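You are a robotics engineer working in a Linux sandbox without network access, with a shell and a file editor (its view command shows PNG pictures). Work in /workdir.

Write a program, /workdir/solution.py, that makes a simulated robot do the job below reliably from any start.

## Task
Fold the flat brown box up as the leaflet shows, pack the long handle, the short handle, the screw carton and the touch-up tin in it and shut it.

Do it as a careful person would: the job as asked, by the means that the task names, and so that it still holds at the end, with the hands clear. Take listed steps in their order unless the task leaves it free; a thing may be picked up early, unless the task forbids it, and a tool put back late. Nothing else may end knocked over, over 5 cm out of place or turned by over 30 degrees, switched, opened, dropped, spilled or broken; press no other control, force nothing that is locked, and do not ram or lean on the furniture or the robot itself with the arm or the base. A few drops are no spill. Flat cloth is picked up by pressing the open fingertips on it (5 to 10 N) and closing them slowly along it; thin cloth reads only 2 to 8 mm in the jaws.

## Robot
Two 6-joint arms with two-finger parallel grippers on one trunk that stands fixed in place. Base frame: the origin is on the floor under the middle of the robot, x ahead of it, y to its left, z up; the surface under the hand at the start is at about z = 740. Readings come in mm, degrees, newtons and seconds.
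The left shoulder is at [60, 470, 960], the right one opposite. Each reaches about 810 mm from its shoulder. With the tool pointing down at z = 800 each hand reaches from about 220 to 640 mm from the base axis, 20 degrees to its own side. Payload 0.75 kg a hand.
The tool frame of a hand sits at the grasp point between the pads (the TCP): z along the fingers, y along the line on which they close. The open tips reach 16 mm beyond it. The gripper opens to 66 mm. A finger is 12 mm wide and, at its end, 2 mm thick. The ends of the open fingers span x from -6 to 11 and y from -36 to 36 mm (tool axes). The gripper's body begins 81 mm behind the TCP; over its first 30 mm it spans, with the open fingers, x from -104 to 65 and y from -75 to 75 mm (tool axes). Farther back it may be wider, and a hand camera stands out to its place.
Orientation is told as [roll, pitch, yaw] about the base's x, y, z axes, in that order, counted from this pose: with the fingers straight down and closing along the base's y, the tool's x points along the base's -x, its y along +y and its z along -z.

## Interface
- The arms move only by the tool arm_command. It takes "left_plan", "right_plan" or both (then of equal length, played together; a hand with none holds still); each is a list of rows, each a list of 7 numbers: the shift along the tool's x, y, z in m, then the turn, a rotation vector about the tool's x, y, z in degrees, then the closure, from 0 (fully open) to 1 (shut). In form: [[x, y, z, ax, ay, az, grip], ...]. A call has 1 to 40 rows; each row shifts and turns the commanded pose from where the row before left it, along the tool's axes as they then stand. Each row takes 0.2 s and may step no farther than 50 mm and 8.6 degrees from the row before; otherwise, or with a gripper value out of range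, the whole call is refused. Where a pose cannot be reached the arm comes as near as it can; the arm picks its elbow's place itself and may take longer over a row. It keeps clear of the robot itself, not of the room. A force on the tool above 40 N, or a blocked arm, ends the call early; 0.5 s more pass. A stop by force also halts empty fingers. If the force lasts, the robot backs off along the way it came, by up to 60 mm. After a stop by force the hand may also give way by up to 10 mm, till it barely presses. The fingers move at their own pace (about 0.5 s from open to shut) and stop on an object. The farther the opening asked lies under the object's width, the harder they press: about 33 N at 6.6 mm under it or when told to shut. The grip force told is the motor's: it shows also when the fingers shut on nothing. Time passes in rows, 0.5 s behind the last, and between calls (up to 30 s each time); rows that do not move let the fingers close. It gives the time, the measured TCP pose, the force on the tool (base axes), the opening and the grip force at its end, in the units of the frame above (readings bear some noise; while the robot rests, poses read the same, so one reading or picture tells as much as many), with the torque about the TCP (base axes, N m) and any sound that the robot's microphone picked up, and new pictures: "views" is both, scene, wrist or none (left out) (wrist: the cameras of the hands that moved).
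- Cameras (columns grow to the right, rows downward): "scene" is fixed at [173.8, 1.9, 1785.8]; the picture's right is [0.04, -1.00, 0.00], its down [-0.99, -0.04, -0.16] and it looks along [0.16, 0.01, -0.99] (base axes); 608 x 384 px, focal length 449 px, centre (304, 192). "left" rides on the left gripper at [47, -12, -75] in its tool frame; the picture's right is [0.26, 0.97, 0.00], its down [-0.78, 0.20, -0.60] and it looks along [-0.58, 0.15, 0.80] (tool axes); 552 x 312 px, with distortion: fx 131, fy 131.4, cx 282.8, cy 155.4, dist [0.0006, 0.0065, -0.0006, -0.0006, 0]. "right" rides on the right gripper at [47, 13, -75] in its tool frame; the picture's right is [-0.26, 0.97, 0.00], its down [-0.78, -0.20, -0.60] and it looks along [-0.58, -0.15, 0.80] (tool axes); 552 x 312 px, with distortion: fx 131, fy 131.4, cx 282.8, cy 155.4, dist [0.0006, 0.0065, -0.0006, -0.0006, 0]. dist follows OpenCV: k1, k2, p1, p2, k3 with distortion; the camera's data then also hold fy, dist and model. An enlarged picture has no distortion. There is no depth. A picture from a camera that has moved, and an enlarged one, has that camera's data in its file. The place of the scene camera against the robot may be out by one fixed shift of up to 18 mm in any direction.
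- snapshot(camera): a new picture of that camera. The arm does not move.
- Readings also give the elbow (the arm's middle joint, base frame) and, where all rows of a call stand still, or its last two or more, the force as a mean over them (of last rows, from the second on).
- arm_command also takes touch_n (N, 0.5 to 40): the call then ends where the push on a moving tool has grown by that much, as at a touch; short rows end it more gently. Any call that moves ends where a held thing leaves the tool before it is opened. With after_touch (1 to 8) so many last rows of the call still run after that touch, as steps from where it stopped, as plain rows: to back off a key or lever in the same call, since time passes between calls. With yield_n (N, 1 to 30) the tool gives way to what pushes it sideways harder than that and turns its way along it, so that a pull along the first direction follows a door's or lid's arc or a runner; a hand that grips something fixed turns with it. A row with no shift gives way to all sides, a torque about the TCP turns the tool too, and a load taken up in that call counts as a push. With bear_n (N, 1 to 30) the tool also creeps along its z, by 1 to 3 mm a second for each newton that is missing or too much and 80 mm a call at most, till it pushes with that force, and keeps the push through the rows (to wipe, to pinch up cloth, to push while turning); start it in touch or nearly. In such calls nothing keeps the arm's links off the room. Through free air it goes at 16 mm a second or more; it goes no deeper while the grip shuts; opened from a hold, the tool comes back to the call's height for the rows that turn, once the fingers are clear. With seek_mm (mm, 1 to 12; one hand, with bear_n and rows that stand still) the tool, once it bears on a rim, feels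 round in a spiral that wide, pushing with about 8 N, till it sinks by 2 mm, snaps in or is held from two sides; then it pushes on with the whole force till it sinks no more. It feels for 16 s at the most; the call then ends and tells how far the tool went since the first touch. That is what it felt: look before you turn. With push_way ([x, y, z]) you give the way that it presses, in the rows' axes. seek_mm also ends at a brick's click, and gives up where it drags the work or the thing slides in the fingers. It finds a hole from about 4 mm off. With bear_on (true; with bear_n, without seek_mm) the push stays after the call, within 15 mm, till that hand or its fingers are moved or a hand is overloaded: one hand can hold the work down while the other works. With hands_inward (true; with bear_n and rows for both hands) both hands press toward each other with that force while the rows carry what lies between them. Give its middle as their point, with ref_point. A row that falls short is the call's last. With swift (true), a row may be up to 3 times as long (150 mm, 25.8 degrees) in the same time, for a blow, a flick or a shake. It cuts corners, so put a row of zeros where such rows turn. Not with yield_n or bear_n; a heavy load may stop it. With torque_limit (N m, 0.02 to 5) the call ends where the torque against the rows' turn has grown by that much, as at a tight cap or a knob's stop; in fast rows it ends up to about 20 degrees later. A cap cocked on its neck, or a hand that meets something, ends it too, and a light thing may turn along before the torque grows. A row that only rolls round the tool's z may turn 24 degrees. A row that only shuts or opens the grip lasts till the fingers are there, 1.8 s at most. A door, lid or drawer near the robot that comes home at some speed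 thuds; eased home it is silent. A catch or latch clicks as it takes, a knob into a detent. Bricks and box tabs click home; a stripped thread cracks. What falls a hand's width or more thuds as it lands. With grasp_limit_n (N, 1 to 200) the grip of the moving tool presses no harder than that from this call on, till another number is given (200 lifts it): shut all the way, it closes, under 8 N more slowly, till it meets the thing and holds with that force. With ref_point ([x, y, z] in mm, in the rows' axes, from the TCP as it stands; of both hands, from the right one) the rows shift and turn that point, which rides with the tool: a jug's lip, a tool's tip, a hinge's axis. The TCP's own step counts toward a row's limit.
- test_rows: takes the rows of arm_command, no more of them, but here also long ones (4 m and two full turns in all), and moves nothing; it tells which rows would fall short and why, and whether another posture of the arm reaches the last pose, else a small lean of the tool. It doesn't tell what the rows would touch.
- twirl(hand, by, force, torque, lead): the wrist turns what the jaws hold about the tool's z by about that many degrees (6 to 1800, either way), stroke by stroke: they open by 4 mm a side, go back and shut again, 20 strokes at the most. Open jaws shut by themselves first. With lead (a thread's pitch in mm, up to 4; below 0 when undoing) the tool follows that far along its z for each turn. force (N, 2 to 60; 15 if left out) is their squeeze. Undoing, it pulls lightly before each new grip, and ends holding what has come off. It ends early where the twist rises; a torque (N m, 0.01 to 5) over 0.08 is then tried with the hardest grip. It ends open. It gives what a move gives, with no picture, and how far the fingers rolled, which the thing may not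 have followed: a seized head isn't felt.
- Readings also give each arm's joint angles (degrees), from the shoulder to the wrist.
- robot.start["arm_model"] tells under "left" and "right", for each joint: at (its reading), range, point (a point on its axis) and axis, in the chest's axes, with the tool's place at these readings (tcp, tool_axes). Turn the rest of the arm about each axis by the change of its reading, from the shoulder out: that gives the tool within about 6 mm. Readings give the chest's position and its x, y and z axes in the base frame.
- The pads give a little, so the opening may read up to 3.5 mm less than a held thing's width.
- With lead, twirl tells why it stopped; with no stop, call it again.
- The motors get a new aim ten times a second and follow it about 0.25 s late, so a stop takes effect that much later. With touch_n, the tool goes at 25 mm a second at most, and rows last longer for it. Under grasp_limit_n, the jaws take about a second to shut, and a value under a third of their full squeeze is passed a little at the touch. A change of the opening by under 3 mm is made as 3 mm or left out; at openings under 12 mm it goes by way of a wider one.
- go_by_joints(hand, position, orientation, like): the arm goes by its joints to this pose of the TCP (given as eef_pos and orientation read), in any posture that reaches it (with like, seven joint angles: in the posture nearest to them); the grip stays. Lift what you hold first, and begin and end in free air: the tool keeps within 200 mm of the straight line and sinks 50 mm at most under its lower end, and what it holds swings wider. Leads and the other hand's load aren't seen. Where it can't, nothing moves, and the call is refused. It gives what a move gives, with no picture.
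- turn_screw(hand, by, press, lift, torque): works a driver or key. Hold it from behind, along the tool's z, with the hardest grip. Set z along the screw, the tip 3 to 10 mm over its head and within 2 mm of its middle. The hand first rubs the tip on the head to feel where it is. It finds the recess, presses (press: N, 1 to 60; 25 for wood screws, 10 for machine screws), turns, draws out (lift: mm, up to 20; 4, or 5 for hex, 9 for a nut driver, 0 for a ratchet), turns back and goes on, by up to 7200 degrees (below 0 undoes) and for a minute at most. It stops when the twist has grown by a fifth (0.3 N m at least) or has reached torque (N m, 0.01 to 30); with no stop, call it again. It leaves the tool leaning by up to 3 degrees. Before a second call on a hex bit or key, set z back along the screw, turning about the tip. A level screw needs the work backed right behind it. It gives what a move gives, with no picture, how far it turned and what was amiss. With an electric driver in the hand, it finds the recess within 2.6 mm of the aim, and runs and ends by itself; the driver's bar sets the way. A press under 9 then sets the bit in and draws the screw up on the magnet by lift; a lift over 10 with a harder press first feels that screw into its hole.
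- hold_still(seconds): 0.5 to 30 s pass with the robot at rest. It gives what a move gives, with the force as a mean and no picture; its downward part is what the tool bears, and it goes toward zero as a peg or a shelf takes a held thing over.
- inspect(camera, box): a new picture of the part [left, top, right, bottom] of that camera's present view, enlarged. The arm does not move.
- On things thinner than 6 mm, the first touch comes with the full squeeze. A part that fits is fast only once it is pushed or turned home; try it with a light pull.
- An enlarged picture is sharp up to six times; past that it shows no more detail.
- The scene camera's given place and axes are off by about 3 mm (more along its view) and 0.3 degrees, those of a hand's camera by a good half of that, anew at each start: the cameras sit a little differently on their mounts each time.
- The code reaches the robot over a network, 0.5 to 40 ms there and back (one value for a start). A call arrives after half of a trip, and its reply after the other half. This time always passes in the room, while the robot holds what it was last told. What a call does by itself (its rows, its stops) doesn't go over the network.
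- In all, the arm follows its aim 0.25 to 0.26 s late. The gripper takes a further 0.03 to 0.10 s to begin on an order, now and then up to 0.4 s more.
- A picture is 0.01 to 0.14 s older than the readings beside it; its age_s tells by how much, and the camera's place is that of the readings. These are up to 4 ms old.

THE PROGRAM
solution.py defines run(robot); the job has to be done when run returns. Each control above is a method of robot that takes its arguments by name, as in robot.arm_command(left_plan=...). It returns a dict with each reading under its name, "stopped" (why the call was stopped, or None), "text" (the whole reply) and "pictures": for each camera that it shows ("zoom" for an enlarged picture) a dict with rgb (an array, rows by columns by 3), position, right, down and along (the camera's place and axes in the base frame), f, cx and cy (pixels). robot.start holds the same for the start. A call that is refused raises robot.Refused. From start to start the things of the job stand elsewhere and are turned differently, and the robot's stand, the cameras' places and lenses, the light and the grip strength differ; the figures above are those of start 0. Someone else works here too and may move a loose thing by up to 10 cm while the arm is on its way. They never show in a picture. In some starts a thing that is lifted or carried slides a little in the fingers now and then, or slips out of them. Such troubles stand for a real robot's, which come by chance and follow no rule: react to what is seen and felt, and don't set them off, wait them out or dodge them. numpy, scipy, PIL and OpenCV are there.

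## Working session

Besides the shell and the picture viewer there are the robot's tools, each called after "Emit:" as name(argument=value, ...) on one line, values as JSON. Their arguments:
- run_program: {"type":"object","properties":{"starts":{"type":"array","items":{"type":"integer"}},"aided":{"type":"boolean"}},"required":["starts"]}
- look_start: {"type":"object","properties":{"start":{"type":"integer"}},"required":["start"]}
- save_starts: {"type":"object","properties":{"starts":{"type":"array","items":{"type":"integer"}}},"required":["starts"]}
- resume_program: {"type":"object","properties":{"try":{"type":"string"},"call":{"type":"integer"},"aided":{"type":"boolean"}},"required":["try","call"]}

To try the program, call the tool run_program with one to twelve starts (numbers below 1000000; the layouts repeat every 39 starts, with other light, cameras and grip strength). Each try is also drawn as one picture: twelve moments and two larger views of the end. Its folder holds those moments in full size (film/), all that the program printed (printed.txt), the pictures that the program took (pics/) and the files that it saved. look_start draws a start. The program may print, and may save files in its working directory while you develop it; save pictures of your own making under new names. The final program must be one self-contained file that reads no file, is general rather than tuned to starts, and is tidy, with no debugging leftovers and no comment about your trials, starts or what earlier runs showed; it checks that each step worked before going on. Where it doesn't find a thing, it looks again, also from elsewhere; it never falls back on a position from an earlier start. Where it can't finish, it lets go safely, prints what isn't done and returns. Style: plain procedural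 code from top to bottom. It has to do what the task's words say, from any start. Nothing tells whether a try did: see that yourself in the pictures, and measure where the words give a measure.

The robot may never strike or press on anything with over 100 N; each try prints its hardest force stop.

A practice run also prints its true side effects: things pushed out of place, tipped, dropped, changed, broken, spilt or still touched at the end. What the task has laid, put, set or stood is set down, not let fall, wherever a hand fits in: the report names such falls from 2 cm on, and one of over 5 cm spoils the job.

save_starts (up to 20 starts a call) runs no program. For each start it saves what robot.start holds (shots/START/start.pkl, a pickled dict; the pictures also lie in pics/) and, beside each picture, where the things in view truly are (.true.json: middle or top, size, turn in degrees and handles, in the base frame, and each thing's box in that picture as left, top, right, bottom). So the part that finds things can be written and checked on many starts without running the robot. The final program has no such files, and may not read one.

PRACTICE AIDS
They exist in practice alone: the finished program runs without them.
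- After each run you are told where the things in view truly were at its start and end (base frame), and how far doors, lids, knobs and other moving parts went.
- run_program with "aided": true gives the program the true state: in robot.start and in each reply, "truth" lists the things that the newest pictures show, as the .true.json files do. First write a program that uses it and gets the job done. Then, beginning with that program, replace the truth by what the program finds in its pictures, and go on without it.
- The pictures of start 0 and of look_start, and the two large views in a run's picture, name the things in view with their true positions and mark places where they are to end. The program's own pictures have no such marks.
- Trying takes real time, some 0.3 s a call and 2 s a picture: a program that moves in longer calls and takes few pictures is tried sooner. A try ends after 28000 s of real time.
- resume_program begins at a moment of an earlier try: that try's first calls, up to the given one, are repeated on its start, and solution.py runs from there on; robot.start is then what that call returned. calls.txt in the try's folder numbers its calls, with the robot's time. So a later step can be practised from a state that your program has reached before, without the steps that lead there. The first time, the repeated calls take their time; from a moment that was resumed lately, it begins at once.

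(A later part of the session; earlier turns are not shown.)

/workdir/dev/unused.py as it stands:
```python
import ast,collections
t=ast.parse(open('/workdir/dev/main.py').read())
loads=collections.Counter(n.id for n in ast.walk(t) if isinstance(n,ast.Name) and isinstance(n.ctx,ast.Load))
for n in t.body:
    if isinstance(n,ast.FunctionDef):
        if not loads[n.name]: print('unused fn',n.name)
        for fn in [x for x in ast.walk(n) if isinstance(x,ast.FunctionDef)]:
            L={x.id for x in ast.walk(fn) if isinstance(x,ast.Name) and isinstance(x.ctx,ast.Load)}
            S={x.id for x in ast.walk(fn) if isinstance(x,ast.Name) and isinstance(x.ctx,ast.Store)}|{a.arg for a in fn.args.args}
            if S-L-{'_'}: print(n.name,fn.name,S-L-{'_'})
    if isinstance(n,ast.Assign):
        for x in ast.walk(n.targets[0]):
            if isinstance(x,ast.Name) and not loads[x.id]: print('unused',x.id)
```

```bash
cd /workdir; cat src/f_run.py
```

```text
# ---------------------------------------------------------------- the job

def attempt(action, arguments=(), changed=()):
    """Do something to the box, come clear of it whatever happens and look at it. Tells if the moves ran through."""
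    smooth = True
    try:
        action(*arguments)
    except Trouble as trouble:
        print(f'{action.__name__}: {trouble}')
        state['trunk'] += 7 * (str(trouble) == TRUNK)
        smooth = False
        let_go()
    look_at_box(*changed)
    return smooth


def bring_box():
    """Slide the box to a place that suits the present work, unless it is seen to lie well enough."""
    work = state['work']
    for slack in (17, 27, 40):
        goal = work_place(work)
        if drawback(box['place'], work) < drawback(goal, work) + slack:
            return
        attempt(carry_tray if box['angles']['front wall'] > LATCHED else slide_blank, [goal])


def fold(panel, least, action, *arguments, carrying=(), leeway=0):
    """Repeat an action until the panel is seen to stand at this angle or more; carrying names others that it bends.

    A panel in shadow can look flatter than it is, so after each repeat it may fall short by another leeway.
    """
    for repeat in range(6):
        if box['angles'][panel] >= least - leeway * max(repeat - 1, 0):
            return
        bring_box()
        attempt(action, arguments, [panel, *carrying])
    if box['angles'][panel] < least - leeway * 5:
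        raise Trouble(f'the {panel} stays at {box["angles"][panel]:.0f} degrees')


def raise_panel(s, kind):
    """Crease a side or a wing unless it is well on its way, and fold it over. A mere crease hardly shows."""
    panel = f'{END[s]} {kind}'
    if box['angles'][panel] < 48:
        smooth = attempt(*((crease_near_side, []) if panel == 'near side' else (crease_sideways, [s, kind])), [panel])
        if not smooth and box['angles'][panel] < 10:
            return
        bring_box()
    fold_over(s, kind)


def begin(robot):
    state.clear()
    state.update(robot=robot, reply=robot.start, scene=told_pose(robot.start['pictures']['scene']), adrift=False,
                 clicks=0, balks=0, failed=[], work='near side', trunk=256)
    box.update(place=np.zeros(3), angles=dict.fromkeys(PANELS, 0.0))
    packed.clear()
    for hand in SIDE:
        position, rotation = read_pose(hand)
        axes, eye = told_pose(robot.start['pictures'][hand])
        arms[hand] = {'offsets': np.zeros(6), 'gap': 66,
                      'camera axes': rotation.T @ axes, 'camera': (eye - position) @ rotation}
        come_to_rest(hand, read_joints(hand), (position, rotation))


def get_ready():
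    for hand, s in SIDE.items():
        swing(hand, np.array([300, s * 450, 1000.0]), rot(z=-s * 90) @ DOWN)
    if not any(calibrate(higher) for higher in (40, 0, 20)):
        raise Trouble('the cameras could not be calibrated on the flat box')
    survey()
    places = [work_place(work) + [0, 80 * (work == 'tray'), 0] for work in NEEDS]
    clear_the_way(swept([box['place'], places[0]]) | swept(places))
    look_at_box()
    bring_box()
    if not calibrate():
        calibrate()
    look_at_box()


def fold_sides():
    for s, end in END.items():
        state['work'] = f'{end} side'
        fold(f'{end} side', 74, raise_panel, s, 'side', leeway=4)


def fold_ears():
    """Fold each ear in, and once more if it is seen to stick out when all are done."""
    state['work'] = 'ears'
    for first_round in (True, False):
        for which in ('front', 'back'):
            for s, end in END.items():
                if first_round:
                    box['angles'][f'{end} {which} ear'] = 0
                fold(f'{end} {which} ear', 45, fold_ear, s, which)


def latch_front():
    """Roll the front wall over unless it is seen to stand, and press it home. Handling can make it spring open."""
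    fold('front wall', LATCHED, roll_front, carrying=('wall top', 'inner wall'))
    attempt(seat_front)


def fold_front():
    fold('front wall', 12, crease_front)
    latch_front()
    for s in END:
        attempt(pinch_back_ear, [s])


def fold_wings():
    state['work'] = 'tray'
    for s, end in END.items():
        fold(f'{end} wing', 80, raise_panel, s, 'wing', leeway=4)


def fold_lid_flap():
    latch_front()
    fold('flap', 45, fold_flap)
    latch_front()


def pack_parts():
    """Pack the parts one by one, until each is seen in its slot. One that slips is taken up again where it fell."""
    survey()
    for _ in range(3):
        if len(packed) < len(PARTS):
            for name in PARTS:
                for _ in range(4):
                    if name not in packed and parts[name] is not None:
                        bring_box()
                        if box['angles']['front wall'] < LATCHED:
                            latch_front()
                        shift_part(name, footprint(box_at(box['place'], box['angles']), 45), into_box=True)
            survey()
    missing = [name for name, place in parts.items() if name not in packed and (place is None or not in_tray(place))]
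    if missing:
        raise Trouble('could not pack the ' + ' and the '.join(missing))


def shut_box():
    for _ in range(5):
        bring_box()
        creased = box['angles']['back wall'] + box['angles']['lid'] > 14
        attempt(shut_lid if creased else crease_lid, [], ['back wall', 'lid'])
        if box['angles']['back wall'] + box['angles']['lid'] > 168:
            return
    raise Trouble('the lid does not stay shut')


JOB = (('getting the flat box into place', get_ready), ('folding the sides up', fold_sides),
       ('folding the ears in', fold_ears), ('rolling the front wall over', fold_front),
       ('folding the wings up', fold_wings), ('folding the flap up', fold_lid_flap),
       ('packing the parts', pack_parts), ('shutting the lid', shut_box))


def run(robot):
    begin(robot)
    for number, (_, stage) in enumerate(JOB):
        try:
            stage()
        except (Trouble, robot.Refused) as trouble:
            let_go()
            print(f'Stopped: {trouble}. Not done: ' + ', '.join(task for task, _ in JOB[number:]) + '.')
            return
    print('The box is folded, packed and shut.')
```

```bash
cd /workdir; cmp dev/main.py solution.py && echo same; awk 'length>120' solution.py | wc -l; python3 dev/unused.py; grep -n '^import\|^from\|open(\|pickle\|truth\|imwrite\|\.load' solution.py; python3 -c "import ast;ast.parse(open('solution.py').read());print('parses')"; cp solution.py fallback_120.py
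```

```text
same
0
unused fn run
9:import cv2
10:import numpy as np
11:from scipy.ndimage import map_coordinates
12:from scipy.optimize import least_squares
parses
```

Emit:
run_program(starts=[3009,3010,3011,3012,3013,3014,3015,3016,3017,3018,3019,3020])

```text
start 3009: the program ran to its end; ended at 969 s after 407 calls; force stops 0; side effects: none; picture: runs/120_start3009/film.png
truly, at the start (base frame, mm): flat brown box middle [332.0, 63.0, 741.0], turned 15.0 degrees; long handle middle [454.0, -336.0, 748.0], turned -175.0 degrees; flat brown box inside top [332.0, 64.0, 743.0], turned 15.0 degrees; short handle middle [312.0, -359.0, 748.0], turned 129.0 degrees; screw carton middle [452.0, -228.0, 750.0], turned 65.0 degrees; touch-up tin middle [385.0, -239.0, 751.0], turned 27.0 degrees; flat brown box left side middle [211.0, 30.0, 741.0], turned to 0.0 degrees (shut 90.0, open 0.0); flat brown box front wall middle [362.0, -49.0, 741.0], turned to -0.0 degrees (shut 90.0, open 0.0); flat brown box left front ear middle [242.0, -83.0, 741.0], turned to -0.0 degrees (shut 90.0, open 0.0); flat brown box wall top middle [370.0, -75.0, 741.0], turned to -0.0 degrees (shut 90.0, open 0.0); flat brown box inner wall middle [377.0, -101.0, 741.0], turned to -0.0 degrees (shut 90.0, open 0.0); flat brown box back wall middle [302.0, 175.0, 741.0], turned to -0.0 degrees (shut 90.0, open 0.0); flat brown box left back ear middle [181.0, 141.0, 741.0], turned to 0.0 degrees (shut 90.0, open 0.0); flat brown box right side middle [453.0, 96.0, 741.0], turned to 0.0 degrees (shut 90.0, open 0.0); flat brown box right front ear middle [484.0, -18.0, 741.0], turned to -0.0 degrees (shut 90.0, open 0.0); packed carton middle [765.0, -402.0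, 890.0], turned -95.0 degrees
truly, at the end (base frame, mm): flat brown box middle [398.0, -62.0, 741.0], turned -4.0 degrees; flat brown box inside top [399.0, -61.0, 743.0], turned -4.0 degrees; screw carton middle [374.0, -105.0, 753.0], turned 176.0 degrees; flat brown box wall top middle [392.0, -151.0, 790.0], turned to 85.5 degrees (shut 90.0, open 0.0); flat brown box front wall middle [392.0, -154.0, 766.0], turned to 89.4 degrees (shut 90.0, open 0.0); flat brown box lid flap middle [393.0, -143.0, 770.0], turned to 87.6 degrees (shut 90.0, open 0.0); flat brown box inner wall middle [393.0, -147.0, 766.0], turned to 93.6 degrees (shut 90.0, open 0.0); flat brown box lid middle [399.0, -56.0, 789.0], turned to 92.1 degrees (shut 90.0, open 0.0); flat brown box right lid wing middle [493.0, -65.0, 771.0], turned to 97.8 degrees (shut 90.0, open 0.0); flat brown box right side middle [500.0, -69.0, 766.0], turned to 89.6 degrees (shut 90.0, open 0.0); flat brown box left lid wing middle [303.0, -52.0, 771.0], turned to 92.8 degrees (shut 90.0, open 0.0); flat brown box left side middle [298.0, -55.0, 766.0], turned to 91.5 degrees (shut 90.0, open 0.0); flat brown box back wall middle [405.0, 30.0, 766.0], turned to 88.0 degrees (shut 90.0, open 0.0); flat brown box left back ear middle [331.0, 28.0, 765.0], turned to 96.0 degrees (shut 90.0, open 0.0); flat brown box right back ear middle [479.0, 19.0, 766.0], turned to 93.8 degrees (shut 90.0, open 0.0); leaflet middle [738.0, 118.0, 873.0], turned -92.0 degrees
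truly, parts that move: flat brown box left side turns from 90 (shut) to 0 (open) degrees: 0 at the start, 0 to 148.4 on the way, 91.5 at the end; flat brown box front wall turns from 90 (shut) to 0 (open) degrees: -0 at the start, -0 to 90.6 on the way, 89.4 at the end; flat brown box left front ear turns from 90 (shut) to 0 (open) degrees: -0 at the start, -27.7 to 158.7 on the way, 89.6 at the end; flat brown box wall top turns from 90 (shut) to 0 (open) degrees: -0 at the start, -0 to 90.7 on the way, 85.5 at the end; flat brown box inner wall turns from 90 (shut) to 0 (open) degrees: -0 at the start, -0 to 109.7 on the way, 93.6 at the end; flat brown box back wall turns from 90 (shut) to 0 (open) degrees: -0 at the start, -1.6 to 90.7 on the way, 88 at the end; flat brown box left back ear turns from 90 (shut) to 0 (open) degrees: 0 at the start, -27.9 to 172 on the way, 96 at the end; flat brown box right side turns from 90 (shut) to 0 (open) degrees: 0 at the start, 0 to 145.1 on the way, 89.6 at the end
The box is folded, packed and shut.

start 3010: the program ran to its end; ended at 1155 s after 500 calls; force stops 1, the hardest at 40 N; side effects: none; picture: runs/120_start3010/film.png
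truly, at the start (base frame, mm): flat brown box middle [451.0, 159.0, 741.0], turned 31.0 degrees; long handle middle [353.0, -78.0, 748.0], turned 16.0 degrees; flat brown box inside top [450.0, 160.0, 743.0], turned 31.0 degrees; short handle middle [385.0, -224.0, 748.0], turned -72.0 degrees; screw carton middle [520.0, -193.0, 750.0], turned -7.0 degrees; touch-up tin middle [473.0, -95.0, 751.0], turned -73.0 degrees; flat brown box left side middle [343.0, 94.0, 741.0], turned to 0.0 degrees (shut 90.0, open 0.0); flat brown box left front ear middle [404.0, -7.0, 741.0], turned to -0.0 degrees (shut 90.0, open 0.0); flat brown box left back ear middle [284.0, 192.0, 741.0], turned to 0.0 degrees (shut 90.0, open 0.0); flat brown box front wall middle [511.0, 60.0, 741.0], turned to -0.0 degrees (shut 90.0, open 0.0); flat brown box back wall middle [391.0, 258.0, 741.0], turned to -0.0 degrees (shut 90.0, open 0.0); flat brown box wall top middle [525.0, 36.0, 741.0], turned to -0.0 degrees (shut 90.0, open 0.0); flat brown box inner wall middle [539.0, 13.0, 741.0], turned to 0.0 degrees (shut 90.0, open 0.0); flat brown box left lid wing middle [233.0, 295.0, 741.0], turned to 0.0 degrees (shut 90.0, open 0.0); flat brown box right side middle [558.0, 224.0, 741.0], turned to 0.0 degrees (shut 90.0, open 0.0); flat brown box lid middle [334.0, 352.0, 741.0], turned to 0.0 degrees (shut 90.0, open 0.0)
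truly, at the end (base frame, mm): flat brown box middle [402.0, -59.0, 741.0], turned -5.0 degrees; flat brown box inside top [402.0, -57.0, 743.0], turned -5.0 degrees; flat brown box wall top middle [395.0, -147.0, 790.0], turned to 89.8 degrees (shut 90.0, open 0.0); flat brown box front wall middle [394.0, -151.0, 766.0], turned to 89.4 degrees (shut 90.0, open 0.0); flat brown box lid flap middle [395.0, -139.0, 768.0], turned to 87.2 degrees (shut 90.0, open 0.0); flat brown box inner wall middle [395.0, -143.0, 766.0], turned to 89.3 degrees (shut 90.0, open 0.0); flat brown box right front ear middle [467.0, -153.0, 766.0], turned to 89.6 degrees (shut 90.0, open 0.0); flat brown box lid middle [403.0, -52.0, 789.0], turned to 92.6 degrees (shut 90.0, open 0.0); flat brown box right lid wing middle [496.0, -63.0, 770.0], turned to 97.9 degrees (shut 90.0, open 0.0); flat brown box right side middle [503.0, -67.0, 766.0], turned to 89.7 degrees (shut 90.0, open 0.0); flat brown box left lid wing middle [307.0, -48.0, 770.0], turned to 93.4 degrees (shut 90.0, open 0.0); flat brown box left side middle [302.0, -51.0, 766.0], turned to 91.5 degrees (shut 90.0, open 0.0); flat brown box back wall middle [410.0, 33.0, 766.0], turned to 88.0 degrees (shut 90.0, open 0.0); flat brown box left back ear middle [335.0, 32.0, 765.0], turned to 95.8 degrees (shut 90.0, open 0.0); flat brown box right back ear middle [484.0, 21.0, 766.0], turned to 93.7 degrees (shut 90.0, open 0.0); leaflet middle [766.0, 284.0, 873.0], turned -83.0 degrees
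truly, parts that move: flat brown box left side turns from 90 (shut) to 0 (open) degrees: 0 at the start, 0 to 147.8 on the way, 91.5 at the end; flat brown box left front ear turns from 90 (shut) to 0 (open) degrees: -0 at the start, -26.3 to 153 on the way, 89.6 at the end; flat brown box left back ear turns from 90 (shut) to 0 (open) degrees: 0 at the start, -26.6 to 172 on the way, 95.8 at the end; flat brown box front wall turns from 90 (shut) to 0 (open) degrees: -0 at the start, -0 to 90.6 on the way, 89.4 at the end; flat brown box back wall turns from 90 (shut) to 0 (open) degrees: -0 at the start, -0 to 90.7 on the way, 88 at the end; flat brown box wall top turns from 90 (shut) to 0 (open) degrees: -0 at the start, -0 to 97.6 on the way, 89.8 at the end; flat brown box inner wall turns from 90 (shut) to 0 (open) degrees: 0 at the start, 0 to 110 on the way, 89.3 at the end; flat brown box left lid wing turns from 90 (shut) to 0 (open) degrees: 0 at the start, 0 to 172 on the way, 93.4 at the end
Moving the short handle: stopped in row 1 (right hand): the force on the tool passed its limit at 40 N (the readings are from after the stop); the commanded pose is now the measured one
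The box is folded, packed and shut.

start 3011: the program ran to its end; ended at 1159 s after 480 calls; force stops 0; side effects: none; picture: runs/120_start3011/film.png
truly, at the start (base frame, mm): flat brown box middle [405.0, 210.0, 741.0], turned 26.0 degrees; long handle middle [368.0, -108.0, 748.0], turned -139.0 degrees; flat brown box inside top [404.0, 212.0, 743.0], turned 26.0 degrees; short handle middle [391.0, -306.0, 748.0], turned -168.0 degrees; screw carton middle [545.0, -50.0, 750.0], turned 141.0 degrees; touch-up tin middle [659.0, -137.0, 751.0], turned -151.0 degrees; flat brown box back wall middle [354.0, 314.0, 741.0], turned to -0.0 degrees (shut 90.0, open 0.0); flat brown box right side middle [518.0, 265.0, 741.0], turned to 0.0 degrees (shut 90.0, open 0.0); flat brown box front wall middle [455.0, 106.0, 741.0], turned to -0.0 degrees (shut 90.0, open 0.0); flat brown box left side middle [292.0, 155.0, 741.0], turned to 0.0 degrees (shut 90.0, open 0.0); flat brown box right back ear middle [467.0, 369.0, 741.0], turned to 0.0 degrees (shut 90.0, open 0.0); flat brown box wall top middle [467.0, 81.0, 741.0], turned to -0.0 degrees (shut 90.0, open 0.0); flat brown box right front ear middle [569.0, 159.0, 741.0], turned to -0.0 degrees (shut 90.0, open 0.0); flat brown box left back ear middle [242.0, 259.0, 741.0], turned to 0.0 degrees (shut 90.0, open 0.0); flat brown box inner wall middle [479.0, 57.0, 741.0], turned to -0.0 degrees (shut 90.0, open 0.0); flat brown box left front ear middle [343.0, 50.0, 741.0], turned to -0.0 degrees (shut 90.0, open 0.0)
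truly, at the end (base frame, mm): flat brown box middle [403.0, -57.0, 741.0], turned -3.0 degrees; long handle middle [406.0, -4.0, 751.0], turned 178.0 degrees; flat brown box inside top [403.0, -56.0, 743.0], turned -3.0 degrees; flat brown box wall top middle [399.0, -146.0, 790.0], turned to 87.3 degrees (shut 90.0, open 0.0); flat brown box front wall middle [399.0, -149.0, 766.0], turned to 89.4 degrees (shut 90.0, open 0.0); flat brown box lid flap middle [400.0, -138.0, 770.0], turned to 87.7 degrees (shut 90.0, open 0.0); flat brown box inner wall middle [400.0, -142.0, 766.0], turned to 91.8 degrees (shut 90.0, open 0.0); flat brown box lid middle [404.0, -51.0, 789.0], turned to 92.0 degrees (shut 90.0, open 0.0); flat brown box right lid wing middle [498.0, -58.0, 771.0], turned to 97.9 degrees (shut 90.0, open 0.0); flat brown box right side middle [505.0, -62.0, 766.0], turned to 89.6 degrees (shut 90.0, open 0.0); flat brown box left lid wing middle [307.0, -50.0, 771.0], turned to 92.6 degrees (shut 90.0, open 0.0); flat brown box left side middle [302.0, -53.0, 766.0], turned to 90.9 degrees (shut 90.0, open 0.0); flat brown box back wall middle [408.0, 35.0, 766.0], turned to 88.0 degrees (shut 90.0, open 0.0); flat brown box left back ear middle [333.0, 31.0, 765.0], turned to 95.5 degrees (shut 90.0, open 0.0); flat brown box right back ear middle [482.0, 25.0, 766.0], turned to 94.6 degrees (shut 90.0, open 0.0); leaflet middle [731.0, 267.0, 873.0], turned -76.0 degrees
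truly, parts that move: flat brown box back wall turns from 90 (shut) to 0 (open) degrees: -0 at the start, -2.1 to 90.8 on the way, 88 at the end; flat brown box right side turns from 90 (shut) to 0 (open) degrees: 0 at the start, 0 to 148.2 on the way, 89.6 at the end; flat brown box front wall turns from 90 (shut) to 0 (open) degrees: -0 at the start, -0 to 90.6 on the way, 89.4 at the end; flat brown box left side turns from 90 (shut) to 0 (open) degrees: 0 at the start, 0 to 147.8 on the way, 90.9 at the end; flat brown box right back ear turns from 90 (shut) to 0 (open) degrees: 0 at the start, -32.9 to 172 on the way, 94.6 at the end; flat brown box wall top turns from 90 (shut) to 0 (open) degrees: -0 at the start, -0 to 96.5 on the way, 87.3 at the end; flat brown box right front ear turns from 90 (shut) to 0 (open) degrees: -0 at the start, -32.9 to 149.6 on the way, 89.6 at the end; flat brown box left back ear turns from 90 (shut) to 0 (open) degrees: 0 at the start, -26.6 to 172 on the way, 95.5 at the end
Moving the long handle: the jaws did not close on the long handle
The box is folded, packed and shut.

start 3012: the program ran to its end; ended at 1118 s after 469 calls; force stops 0; side effects: none; picture: runs/120_start3012/film.png
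truly, at the start (base frame, mm): flat brown box middle [471.0, 275.0, 741.0], turned 35.0 degrees; long handle middle [373.0, -47.0, 748.0], turned -12.0 degrees; flat brown box inside top [470.0, 277.0, 743.0], turned 35.0 degrees; short handle middle [352.0, -220.0, 748.0], turned 117.0 degrees; screw carton middle [547.0, -28.0, 750.0], turned -130.0 degrees; touch-up tin middle [628.0, -207.0, 751.0], turned 72.0 degrees; flat brown box left side middle [369.0, 202.0, 741.0], turned to 0.0 degrees (shut 90.0, open 0.0); flat brown box back wall middle [404.0, 369.0, 741.0], turned to -0.0 degrees (shut 90.0, open 0.0); flat brown box left back ear middle [302.0, 296.0, 741.0], turned to 0.0 degrees (shut 90.0, open 0.0); flat brown box front wall middle [539.0, 181.0, 741.0], turned to -0.0 degrees (shut 90.0, open 0.0); flat brown box left front ear middle [437.0, 107.0, 741.0], turned to -0.0 degrees (shut 90.0, open 0.0); flat brown box wall top middle [554.0, 159.0, 741.0], turned to -0.0 degrees (shut 90.0, open 0.0); flat brown box right side middle [574.0, 348.0, 741.0], turned to 0.0 degrees (shut 90.0, open 0.0); flat brown box inner wall middle [570.0, 137.0, 741.0], turned to -0.0 degrees (shut 90.0, open 0.0); flat brown box right back ear middle [507.0, 442.0, 741.0], turned to 0.0 degrees (shut 90.0, open 0.0); flat brown box lid middle [340.0, 459.0, 741.0], turned to -0.0 degrees (shut 90.0, open 0.0)
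truly, at the end (base frame, mm): flat brown box middle [417.0, -67.0, 741.0], turned -2.0 degrees; flat brown box inside top [417.0, -65.0, 743.0], turned -2.0 degrees; flat brown box wall top middle [413.0, -156.0, 790.0], turned to 85.4 degrees (shut 90.0, open 0.0); flat brown box front wall middle [413.0, -159.0, 766.0], turned to 89.4 degrees (shut 90.0, open 0.0); flat brown box lid flap middle [414.0, -148.0, 770.0], turned to 87.7 degrees (shut 90.0, open 0.0); flat brown box inner wall middle [413.0, -152.0, 766.0], turned to 93.7 degrees (shut 90.0, open 0.0); flat brown box lid middle [417.0, -61.0, 789.0], turned to 92.0 degrees (shut 90.0, open 0.0); flat brown box left lid wing middle [321.0, -60.0, 771.0], turned to 93.3 degrees (shut 90.0, open 0.0); flat brown box right lid wing middle [511.0, -67.0, 771.0], turned to 98.2 degrees (shut 90.0, open 0.0); flat brown box left side middle [316.0, -63.0, 766.0], turned to 91.5 degrees (shut 90.0, open 0.0); flat brown box right side middle [518.0, -71.0, 766.0], turned to 89.6 degrees (shut 90.0, open 0.0); flat brown box back wall middle [420.0, 25.0, 766.0], turned to 88.0 degrees (shut 90.0, open 0.0); flat brown box left back ear middle [346.0, 21.0, 765.0], turned to 96.4 degrees (shut 90.0, open 0.0); flat brown box right back ear middle [495.0, 16.0, 766.0], turned to 94.7 degrees (shut 90.0, open 0.0); leaflet middle [801.0, 247.0, 873.0], turned -81.0 degrees
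truly, parts that move: flat brown box left side turns from 90 (shut) to 0 (open) degrees: 0 at the start, 0 to 147.8 on the way, 91.5 at the end; flat brown box back wall turns from 90 (shut) to 0 (open) degrees: -0 at the start, -4.7 to 90.8 on the way, 88 at the end; flat brown box left back ear turns from 90 (shut) to 0 (open) degrees: 0 at the start, -26.3 to 172 on the way, 96.4 at the end; flat brown box front wall turns from 90 (shut) to 0 (open) degrees: -0 at the start, -0.1 to 90.6 on the way, 89.4 at the end; flat brown box left front ear turns from 90 (shut) to 0 (open) degrees: -0 at the start, -26 to 155 on the way, 89.6 at the end; flat brown box wall top turns from 90 (shut) to 0 (open) degrees: -0 at the start, -0 to 97.2 on the way, 85.4 at the end; flat brown box right side turns from 90 (shut) to 0 (open) degrees: 0 at the start, 0 to 145.9 on the way, 89.6 at the end; flat brown box inner wall turns from 90 (shut) to 0 (open) degrees: -0 at the start, -0 to 109.9 on the way, 93.7 at the end
The box is folded, packed and shut.

start 3013: the program ran to its end; ended at 1128 s after 487 calls; force stops 0; side effects: none; picture: runs/120_start3013/film.png
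truly, at the start (base frame, mm): flat brown box middle [279.0, 131.0, 741.0], turned -20.0 degrees; long handle middle [227.0, -133.0, 748.0], turned 15.0 degrees; flat brown box inside top [280.0, 132.0, 743.0], turned -20.0 degrees; short handle middle [375.0, -159.0, 748.0], turned 99.0 degrees; screw carton middle [520.0, -169.0, 750.0], turned -21.0 degrees; touch-up tin middle [371.0, -315.0, 751.0], turned 135.0 degrees; flat brown box right side middle [397.0, 87.0, 741.0], turned to 0.0 degrees (shut 90.0, open 0.0); flat brown box right front ear middle [356.0, -23.0, 741.0], turned to -0.0 degrees (shut 90.0, open 0.0); flat brown box front wall middle [239.0, 22.0, 741.0], turned to -0.0 degrees (shut 90.0, open 0.0); flat brown box wall top middle [229.0, -4.0, 741.0], turned to -0.0 degrees (shut 90.0, open 0.0); flat brown box inner wall middle [220.0, -29.0, 741.0], turned to 0.0 degrees (shut 90.0, open 0.0); flat brown box right back ear middle [437.0, 195.0, 741.0], turned to 0.0 degrees (shut 90.0, open 0.0); flat brown box back wall middle [319.0, 239.0, 741.0], turned to -0.0 degrees (shut 90.0, open 0.0); packed carton middle [715.0, -352.0, 890.0], turned -95.0 degrees; leaflet middle [622.0, 131.0, 873.0], turned -89.0 degrees; flat brown box left side middle [161.0, 174.0, 741.0], turned to 0.0 degrees (shut 90.0, open 0.0)
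truly, at the end (base frame, mm): flat brown box middle [382.0, -55.0, 741.0], turned 0.0 degrees; flat brown box inside top [382.0, -53.0, 743.0], turned 0.0 degrees; screw carton middle [364.0, -100.0, 753.0], turned 0.0 degrees; flat brown box wall top middle [382.0, -143.0, 790.0], turned to 84.7 degrees (shut 90.0, open 0.0); flat brown box front wall middle [382.0, -147.0, 766.0], turned to 89.4 degrees (shut 90.0, open 0.0); flat brown box lid flap middle [382.0, -135.0, 769.0], turned to 87.6 degrees (shut 90.0, open 0.0); flat brown box inner wall middle [382.0, -139.0, 767.0], turned to 94.4 degrees (shut 90.0, open 0.0); flat brown box lid middle [382.0, -48.0, 789.0], turned to 92.2 degrees (shut 90.0, open 0.0); flat brown box right lid wing middle [476.0, -51.0, 771.0], turned to 97.9 degrees (shut 90.0, open 0.0); flat brown box left lid wing middle [286.0, -51.0, 771.0], turned to 94.0 degrees (shut 90.0, open 0.0); flat brown box right side middle [483.0, -55.0, 766.0], turned to 89.6 degrees (shut 90.0, open 0.0); flat brown box left side middle [281.0, -55.0, 766.0], turned to 91.3 degrees (shut 90.0, open 0.0); flat brown box back wall middle [382.0, 38.0, 766.0], turned to 87.9 degrees (shut 90.0, open 0.0); leaflet middle [632.0, 129.0, 873.0], turned -89.0 degrees; flat brown box right back ear middle [456.0, 32.0, 766.0], turned to 94.2 degrees (shut 90.0, open 0.0); flat brown box left back ear middle [308.0, 31.0, 765.0], turned to 95.5 degrees (shut 90.0, open 0.0)
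truly, parts that move: flat brown box right side turns from 90 (shut) to 0 (open) degrees: 0 at the start, 0 to 144.4 on the way, 89.6 at the end; flat brown box right front ear turns from 90 (shut) to 0 (open) degrees: -0 at the start, -17.6 to 148.9 on the way, 89.6 at the end; flat brown box front wall turns from 90 (shut) to 0 (open) degrees: -0 at the start, -0 to 90.6 on the way, 89.4 at the end; flat brown box wall top turns from 90 (shut) to 0 (open) degrees: -0 at the start, -0 to 91.2 on the way, 84.7 at the end; flat brown box inner wall turns from 90 (shut) to 0 (open) degrees: 0 at the start, 0 to 110.3 on the way, 94.4 at the end; flat brown box right back ear turns from 90 (shut) to 0 (open) degrees: 0 at the start, -17.9 to 172 on the way, 94.2 at the end; flat brown box back wall turns from 90 (shut) to 0 (open) degrees: -0 at the start, -3.4 to 90.7 on the way, 87.9 at the end; flat brown box left side turns from 90 (shut) to 0 (open) degrees: 0 at the start, 0 to 148.7 on the way, 91.3 at the end
Moving the short handle: the short handle is not where it was
The box is folded, packed and shut.

start 3014: the program ran to its end; ended at 1039 s after 438 calls; force stops 0; side effects: none; picture: runs/120_start3014/film.png
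truly, at the start (base frame, mm): flat brown box middle [447.0, 151.0, 741.0], turned -12.0 degrees; long handle middle [404.0, -164.0, 748.0], turned -57.0 degrees; flat brown box inside top [447.0, 152.0, 743.0], turned -12.0 degrees; short handle middle [523.0, -286.0, 748.0], turned -79.0 degrees; screw carton middle [547.0, -118.0, 750.0], turned -30.0 degrees; touch-up tin middle [406.0, -336.0, 751.0], turned -86.0 degrees; flat brown box left front ear middle [300.0, 62.0, 741.0], turned to -0.0 degrees (shut 90.0, open 0.0); flat brown box front wall middle [423.0, 37.0, 741.0], turned to -0.0 degrees (shut 90.0, open 0.0); flat brown box wall top middle [417.0, 11.0, 741.0], turned to -0.0 degrees (shut 90.0, open 0.0); flat brown box inner wall middle [411.0, -16.0, 741.0], turned to 0.0 degrees (shut 90.0, open 0.0); flat brown box left side middle [324.0, 177.0, 741.0], turned to 0.0 degrees (shut 90.0, open 0.0); flat brown box right front ear middle [545.0, 9.0, 741.0], turned to -0.0 degrees (shut 90.0, open 0.0); flat brown box right side middle [570.0, 124.0, 741.0], turned to 0.0 degrees (shut 90.0, open 0.0); flat brown box left back ear middle [349.0, 290.0, 741.0], turned to 0.0 degrees (shut 90.0, open 0.0); flat brown box back wall middle [471.0, 264.0, 741.0], turned to -0.0 degrees (shut 90.0, open 0.0); packed carton middle [765.0, -352.0, 890.0], turned -95.0 degrees
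truly, at the end (base frame, mm): flat brown box middle [404.0, -70.0, 741.0], turned -3.0 degrees; flat brown box inside top [405.0, -68.0, 743.0], turned -3.0 degrees; flat brown box wall top middle [399.0, -158.0, 790.0], turned to 87.9 degrees (shut 90.0, open 0.0); flat brown box front wall middle [399.0, -161.0, 766.0], turned to 89.4 degrees (shut 90.0, open 0.0); flat brown box lid flap middle [400.0, -150.0, 769.0], turned to 87.3 degrees (shut 90.0, open 0.0); flat brown box inner wall middle [400.0, -154.0, 766.0], turned to 91.3 degrees (shut 90.0, open 0.0); flat brown box lid middle [405.0, -63.0, 789.0], turned to 92.4 degrees (shut 90.0, open 0.0); flat brown box right lid wing middle [499.0, -71.0, 770.0], turned to 97.6 degrees (shut 90.0, open 0.0); flat brown box right side middle [506.0, -75.0, 766.0], turned to 89.6 degrees (shut 90.0, open 0.0); flat brown box left lid wing middle [309.0, -61.0, 770.0], turned to 92.9 degrees (shut 90.0, open 0.0); flat brown box left side middle [304.0, -64.0, 766.0], turned to 91.4 degrees (shut 90.0, open 0.0); flat brown box back wall middle [410.0, 23.0, 766.0], turned to 87.9 degrees (shut 90.0, open 0.0); flat brown box left back ear middle [335.0, 20.0, 765.0], turned to 95.3 degrees (shut 90.0, open 0.0); flat brown box right back ear middle [484.0, 13.0, 766.0], turned to 93.8 degrees (shut 90.0, open 0.0); leaflet middle [719.0, 88.0, 873.0], turned -98.0 degrees; packed carton middle [765.0, -352.0, 890.0], turned -95.0 degrees
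truly, parts that move: flat brown box left front ear turns from 90 (shut) to 0 (open) degrees: -0 at the start, -26.2 to 153.5 on the way, 89.6 at the end; flat brown box front wall turns from 90 (shut) to 0 (open) degrees: -0 at the start, -0 to 90.6 on the way, 89.4 at the end; flat brown box wall top turns from 90 (shut) to 0 (open) degrees: -0 at the start, -0 to 98.1 on the way, 87.9 at the end; flat brown box inner wall turns from 90 (shut) to 0 (open) degrees: 0 at the start, 0 to 110 on the way, 91.3 at the end; flat brown box left side turns from 90 (shut) to 0 (open) degrees: 0 at the start, 0 to 147.8 on the way, 91.4 at the end; flat brown box right front ear turns from 90 (shut) to 0 (open) degrees: -0 at the start, -41.9 to 151.8 on the way, 89.6 at the end; flat brown box right side turns from 90 (shut) to 0 (open) degrees: 0 at the start, 0 to 150.5 on the way, 89.6 at the end; flat brown box left back ear turns from 90 (shut) to 0 (open) degrees: 0 at the start, -26.5 to 172 on the way, 95.3 at the end
The box is folded, packed and shut.

start 3015: the program ran to its end; ended at 981 s after 411 calls; force stops 0; side effects: none; picture: runs/120_start3015/film.png
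truly, at the start (base frame, mm): flat brown box middle [357.0, 78.0, 741.0], turned 32.0 degrees; long handle middle [277.0, -213.0, 748.0], turned -4.0 degrees; flat brown box inside top [356.0, 79.0, 743.0], turned 32.0 degrees; short handle middle [390.0, -339.0, 748.0], turned -123.0 degrees; screw carton middle [396.0, -239.0, 750.0], turned -4.0 degrees; touch-up tin middle [445.0, -438.0, 751.0], turned 127.0 degrees; flat brown box left side middle [250.0, 11.0, 741.0], turned to 0.0 degrees (shut 90.0, open 0.0); flat brown box left front ear middle [313.0, -88.0, 741.0], turned to -0.0 degrees (shut 90.0, open 0.0); flat brown box front wall middle [418.0, -20.0, 741.0], turned to -0.0 degrees (shut 90.0, open 0.0); flat brown box left back ear middle [189.0, 109.0, 741.0], turned to 0.0 degrees (shut 90.0, open 0.0); flat brown box wall top middle [433.0, -43.0, 741.0], turned to -0.0 degrees (shut 90.0, open 0.0); flat brown box back wall middle [295.0, 176.0, 741.0], turned to -0.0 degrees (shut 90.0, open 0.0); flat brown box inner wall middle [447.0, -66.0, 741.0], turned to -0.0 degrees (shut 90.0, open 0.0); flat brown box right side middle [463.0, 145.0, 741.0], turned to 0.0 degrees (shut 90.0, open 0.0); flat brown box right front ear middle [526.0, 45.0, 741.0], turned to -0.0 degrees (shut 90.0, open 0.0); flat brown box left lid wing middle [137.0, 211.0, 741.0], turned to 0.0 degrees (shut 90.0, open 0.0)
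truly, at the end (base frame, mm): flat brown box middle [396.0, -59.0, 741.0], turned -2.0 degrees; flat brown box inside top [396.0, -57.0, 743.0], turned -2.0 degrees; flat brown box wall top middle [393.0, -147.0, 790.0], turned to 86.5 degrees (shut 90.0, open 0.0); flat brown box front wall middle [393.0, -150.0, 766.0], turned to 89.4 degrees (shut 90.0, open 0.0); flat brown box lid flap middle [393.0, -139.0, 769.0], turned to 87.7 degrees (shut 90.0, open 0.0); flat brown box inner wall middle [393.0, -143.0, 766.0], turned to 92.6 degrees (shut 90.0, open 0.0); flat brown box right front ear middle [466.0, -149.0, 766.0], turned to 89.6 degrees (shut 90.0, open 0.0); flat brown box lid middle [396.0, -52.0, 789.0], turned to 92.1 degrees (shut 90.0, open 0.0); flat brown box right lid wing middle [490.0, -58.0, 771.0], turned to 97.9 degrees (shut 90.0, open 0.0); flat brown box left lid wing middle [300.0, -52.0, 770.0], turned to 92.0 degrees (shut 90.0, open 0.0); flat brown box right side middle [498.0, -62.0, 766.0], turned to 89.6 degrees (shut 90.0, open 0.0); flat brown box left side middle [295.0, -55.0, 766.0], turned to 91.5 degrees (shut 90.0, open 0.0); flat brown box back wall middle [399.0, 34.0, 766.0], turned to 88.1 degrees (shut 90.0, open 0.0); flat brown box left back ear middle [325.0, 29.0, 765.0], turned to 96.8 degrees (shut 90.0, open 0.0); flat brown box right back ear middle [473.0, 25.0, 766.0], turned to 95.3 degrees (shut 90.0, open 0.0); leaflet middle [705.0, -37.0, 873.0], turned -106.0 degrees
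truly, parts that move: flat brown box left side turns from 90 (shut) to 0 (open) degrees: 0 at the start, 0 to 148.1 on the way, 91.5 at the end; flat brown box left front ear turns from 90 (shut) to 0 (open) degrees: -0 at the start, -27.3 to 153 on the way, 89.6 at the end; flat brown box front wall turns from 90 (shut) to 0 (open) degrees: -0 at the start, -0 to 90.6 on the way, 89.4 at the end; flat brown box left back ear turns from 90 (shut) to 0 (open) degrees: 0 at the start, -27.6 to 172 on the way, 96.8 at the end; flat brown box wall top turns from 90 (shut) to 0 (open) degrees: -0 at the start, -0 to 97.8 on the way, 86.5 at the end; flat brown box back wall turns from 90 (shut) to 0 (open) degrees: -0 at the start, -3 to 90.8 on the way, 88.1 at the end; flat brown box inner wall turns from 90 (shut) to 0 (open) degrees: -0 at the start, -0 to 109.1 on the way, 92.6 at the end; flat brown box right side turns from 90 (shut) to 0 (open) degrees: 0 at the start, 0 to 144.7 on the way, 89.6 at the end
The box is folded, packed and shut.

start 3016: the program ran to its end; ended at 1046 s after 442 calls; force stops 0; side effects: none; picture: runs/120_start3016/film.png
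truly, at the start (base frame, mm): flat brown box middle [319.0, 203.0, 741.0], turned 32.0 degrees; long handle middle [278.0, -63.0, 748.0], turned 15.0 degrees; flat brown box inside top [319.0, 205.0, 743.0], turned 32.0 degrees; short handle middle [230.0, -184.0, 748.0], turned 162.0 degrees; screw carton middle [414.0, -130.0, 750.0], turned 3.0 degrees; touch-up tin middle [430.0, -223.0, 751.0], turned 44.0 degrees; flat brown box front wall middle [381.0, 105.0, 741.0], turned to -0.0 degrees (shut 90.0, open 0.0); flat brown box right side middle [426.0, 270.0, 741.0], turned to 0.0 degrees (shut 90.0, open 0.0); flat brown box wall top middle [395.0, 82.0, 741.0], turned to -0.0 degrees (shut 90.0, open 0.0); flat brown box right front ear middle [488.0, 170.0, 741.0], turned to -0.0 degrees (shut 90.0, open 0.0); flat brown box inner wall middle [410.0, 59.0, 741.0], turned to -0.0 degrees (shut 90.0, open 0.0); flat brown box back wall middle [258.0, 301.0, 741.0], turned to -0.0 degrees (shut 90.0, open 0.0); flat brown box left side middle [213.0, 137.0, 741.0], turned to 0.0 degrees (shut 90.0, open 0.0); flat brown box left front ear middle [275.0, 37.0, 741.0], turned to -0.0 degrees (shut 90.0, open 0.0); flat brown box right back ear middle [365.0, 367.0, 741.0], turned to 0.0 degrees (shut 90.0, open 0.0); leaflet middle [706.0, 142.0, 873.0], turned -88.0 degrees
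truly, at the end (base frame, mm): flat brown box middle [401.0, -63.0, 741.0], turned -3.0 degrees; flat brown box inside top [401.0, -61.0, 743.0], turned -3.0 degrees; flat brown box wall top middle [396.0, -152.0, 790.0], turned to 86.2 degrees (shut 90.0, open 0.0); flat brown box front wall middle [396.0, -155.0, 766.0], turned to 89.4 degrees (shut 90.0, open 0.0); flat brown box lid flap middle [396.0, -144.0, 769.0], turned to 87.6 degrees (shut 90.0, open 0.0); flat brown box inner wall middle [396.0, -148.0, 766.0], turned to 93.0 degrees (shut 90.0, open 0.0); flat brown box lid middle [401.0, -57.0, 789.0], turned to 92.2 degrees (shut 90.0, open 0.0); flat brown box right lid wing middle [496.0, -65.0, 771.0], turned to 97.5 degrees (shut 90.0, open 0.0); flat brown box right side middle [503.0, -69.0, 766.0], turned to 89.6 degrees (shut 90.0, open 0.0); flat brown box left lid wing middle [306.0, -54.0, 771.0], turned to 93.5 degrees (shut 90.0, open 0.0); flat brown box left side middle [300.0, -57.0, 766.0], turned to 91.5 degrees (shut 90.0, open 0.0); flat brown box back wall middle [406.0, 29.0, 766.0], turned to 88.0 degrees (shut 90.0, open 0.0); packed carton middle [715.0, -252.0, 890.0], turned -95.0 degrees; flat brown box left back ear middle [332.0, 26.0, 765.0], turned to 96.1 degrees (shut 90.0, open 0.0); flat brown box right back ear middle [481.0, 19.0, 766.0], turned to 94.0 degrees (shut 90.0, open 0.0); leaflet middle [706.0, 142.0, 873.0], turned -88.0 degrees
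truly, parts that move: flat brown box front wall turns from 90 (shut) to 0 (open) degrees: -0 at the start, -0 to 90.6 on the way, 89.4 at the end; flat brown box right side turns from 90 (shut) to 0 (open) degrees: 0 at the start, 0 to 145 on the way, 89.6 at the end; flat brown box wall top turns from 90 (shut) to 0 (open) degrees: -0 at the start, -0 to 91.9 on the way, 86.2 at the end; flat brown box right front ear turns from 90 (shut) to 0 (open) degrees: -0 at the start, -18.8 to 148 on the way, 89.6 at the end; flat brown box inner wall turns from 90 (shut) to 0 (open) degrees: -0 at the start, -0 to 109.7 on the way, 93 at the end; flat brown box back wall turns from 90 (shut) to 0 (open) degrees: -0 at the start, -4.1 to 90.7 on the way, 88 at the end; flat brown box left side turns from 90 (shut) to 0 (open) degrees: 0 at the start, 0 to 148.8 on the way, 91.5 at the end; flat brown box left front ear turns from 90 (shut) to 0 (open) degrees: -0 at the start, -28.3 to 160.6 on the way, 89.6 at the end
The box is folded, packed and shut.

start 3017: the program ran to its end; ended at 1112 s after 456 calls; force stops 0; side effects: none; picture: runs/120_start3017/film.png
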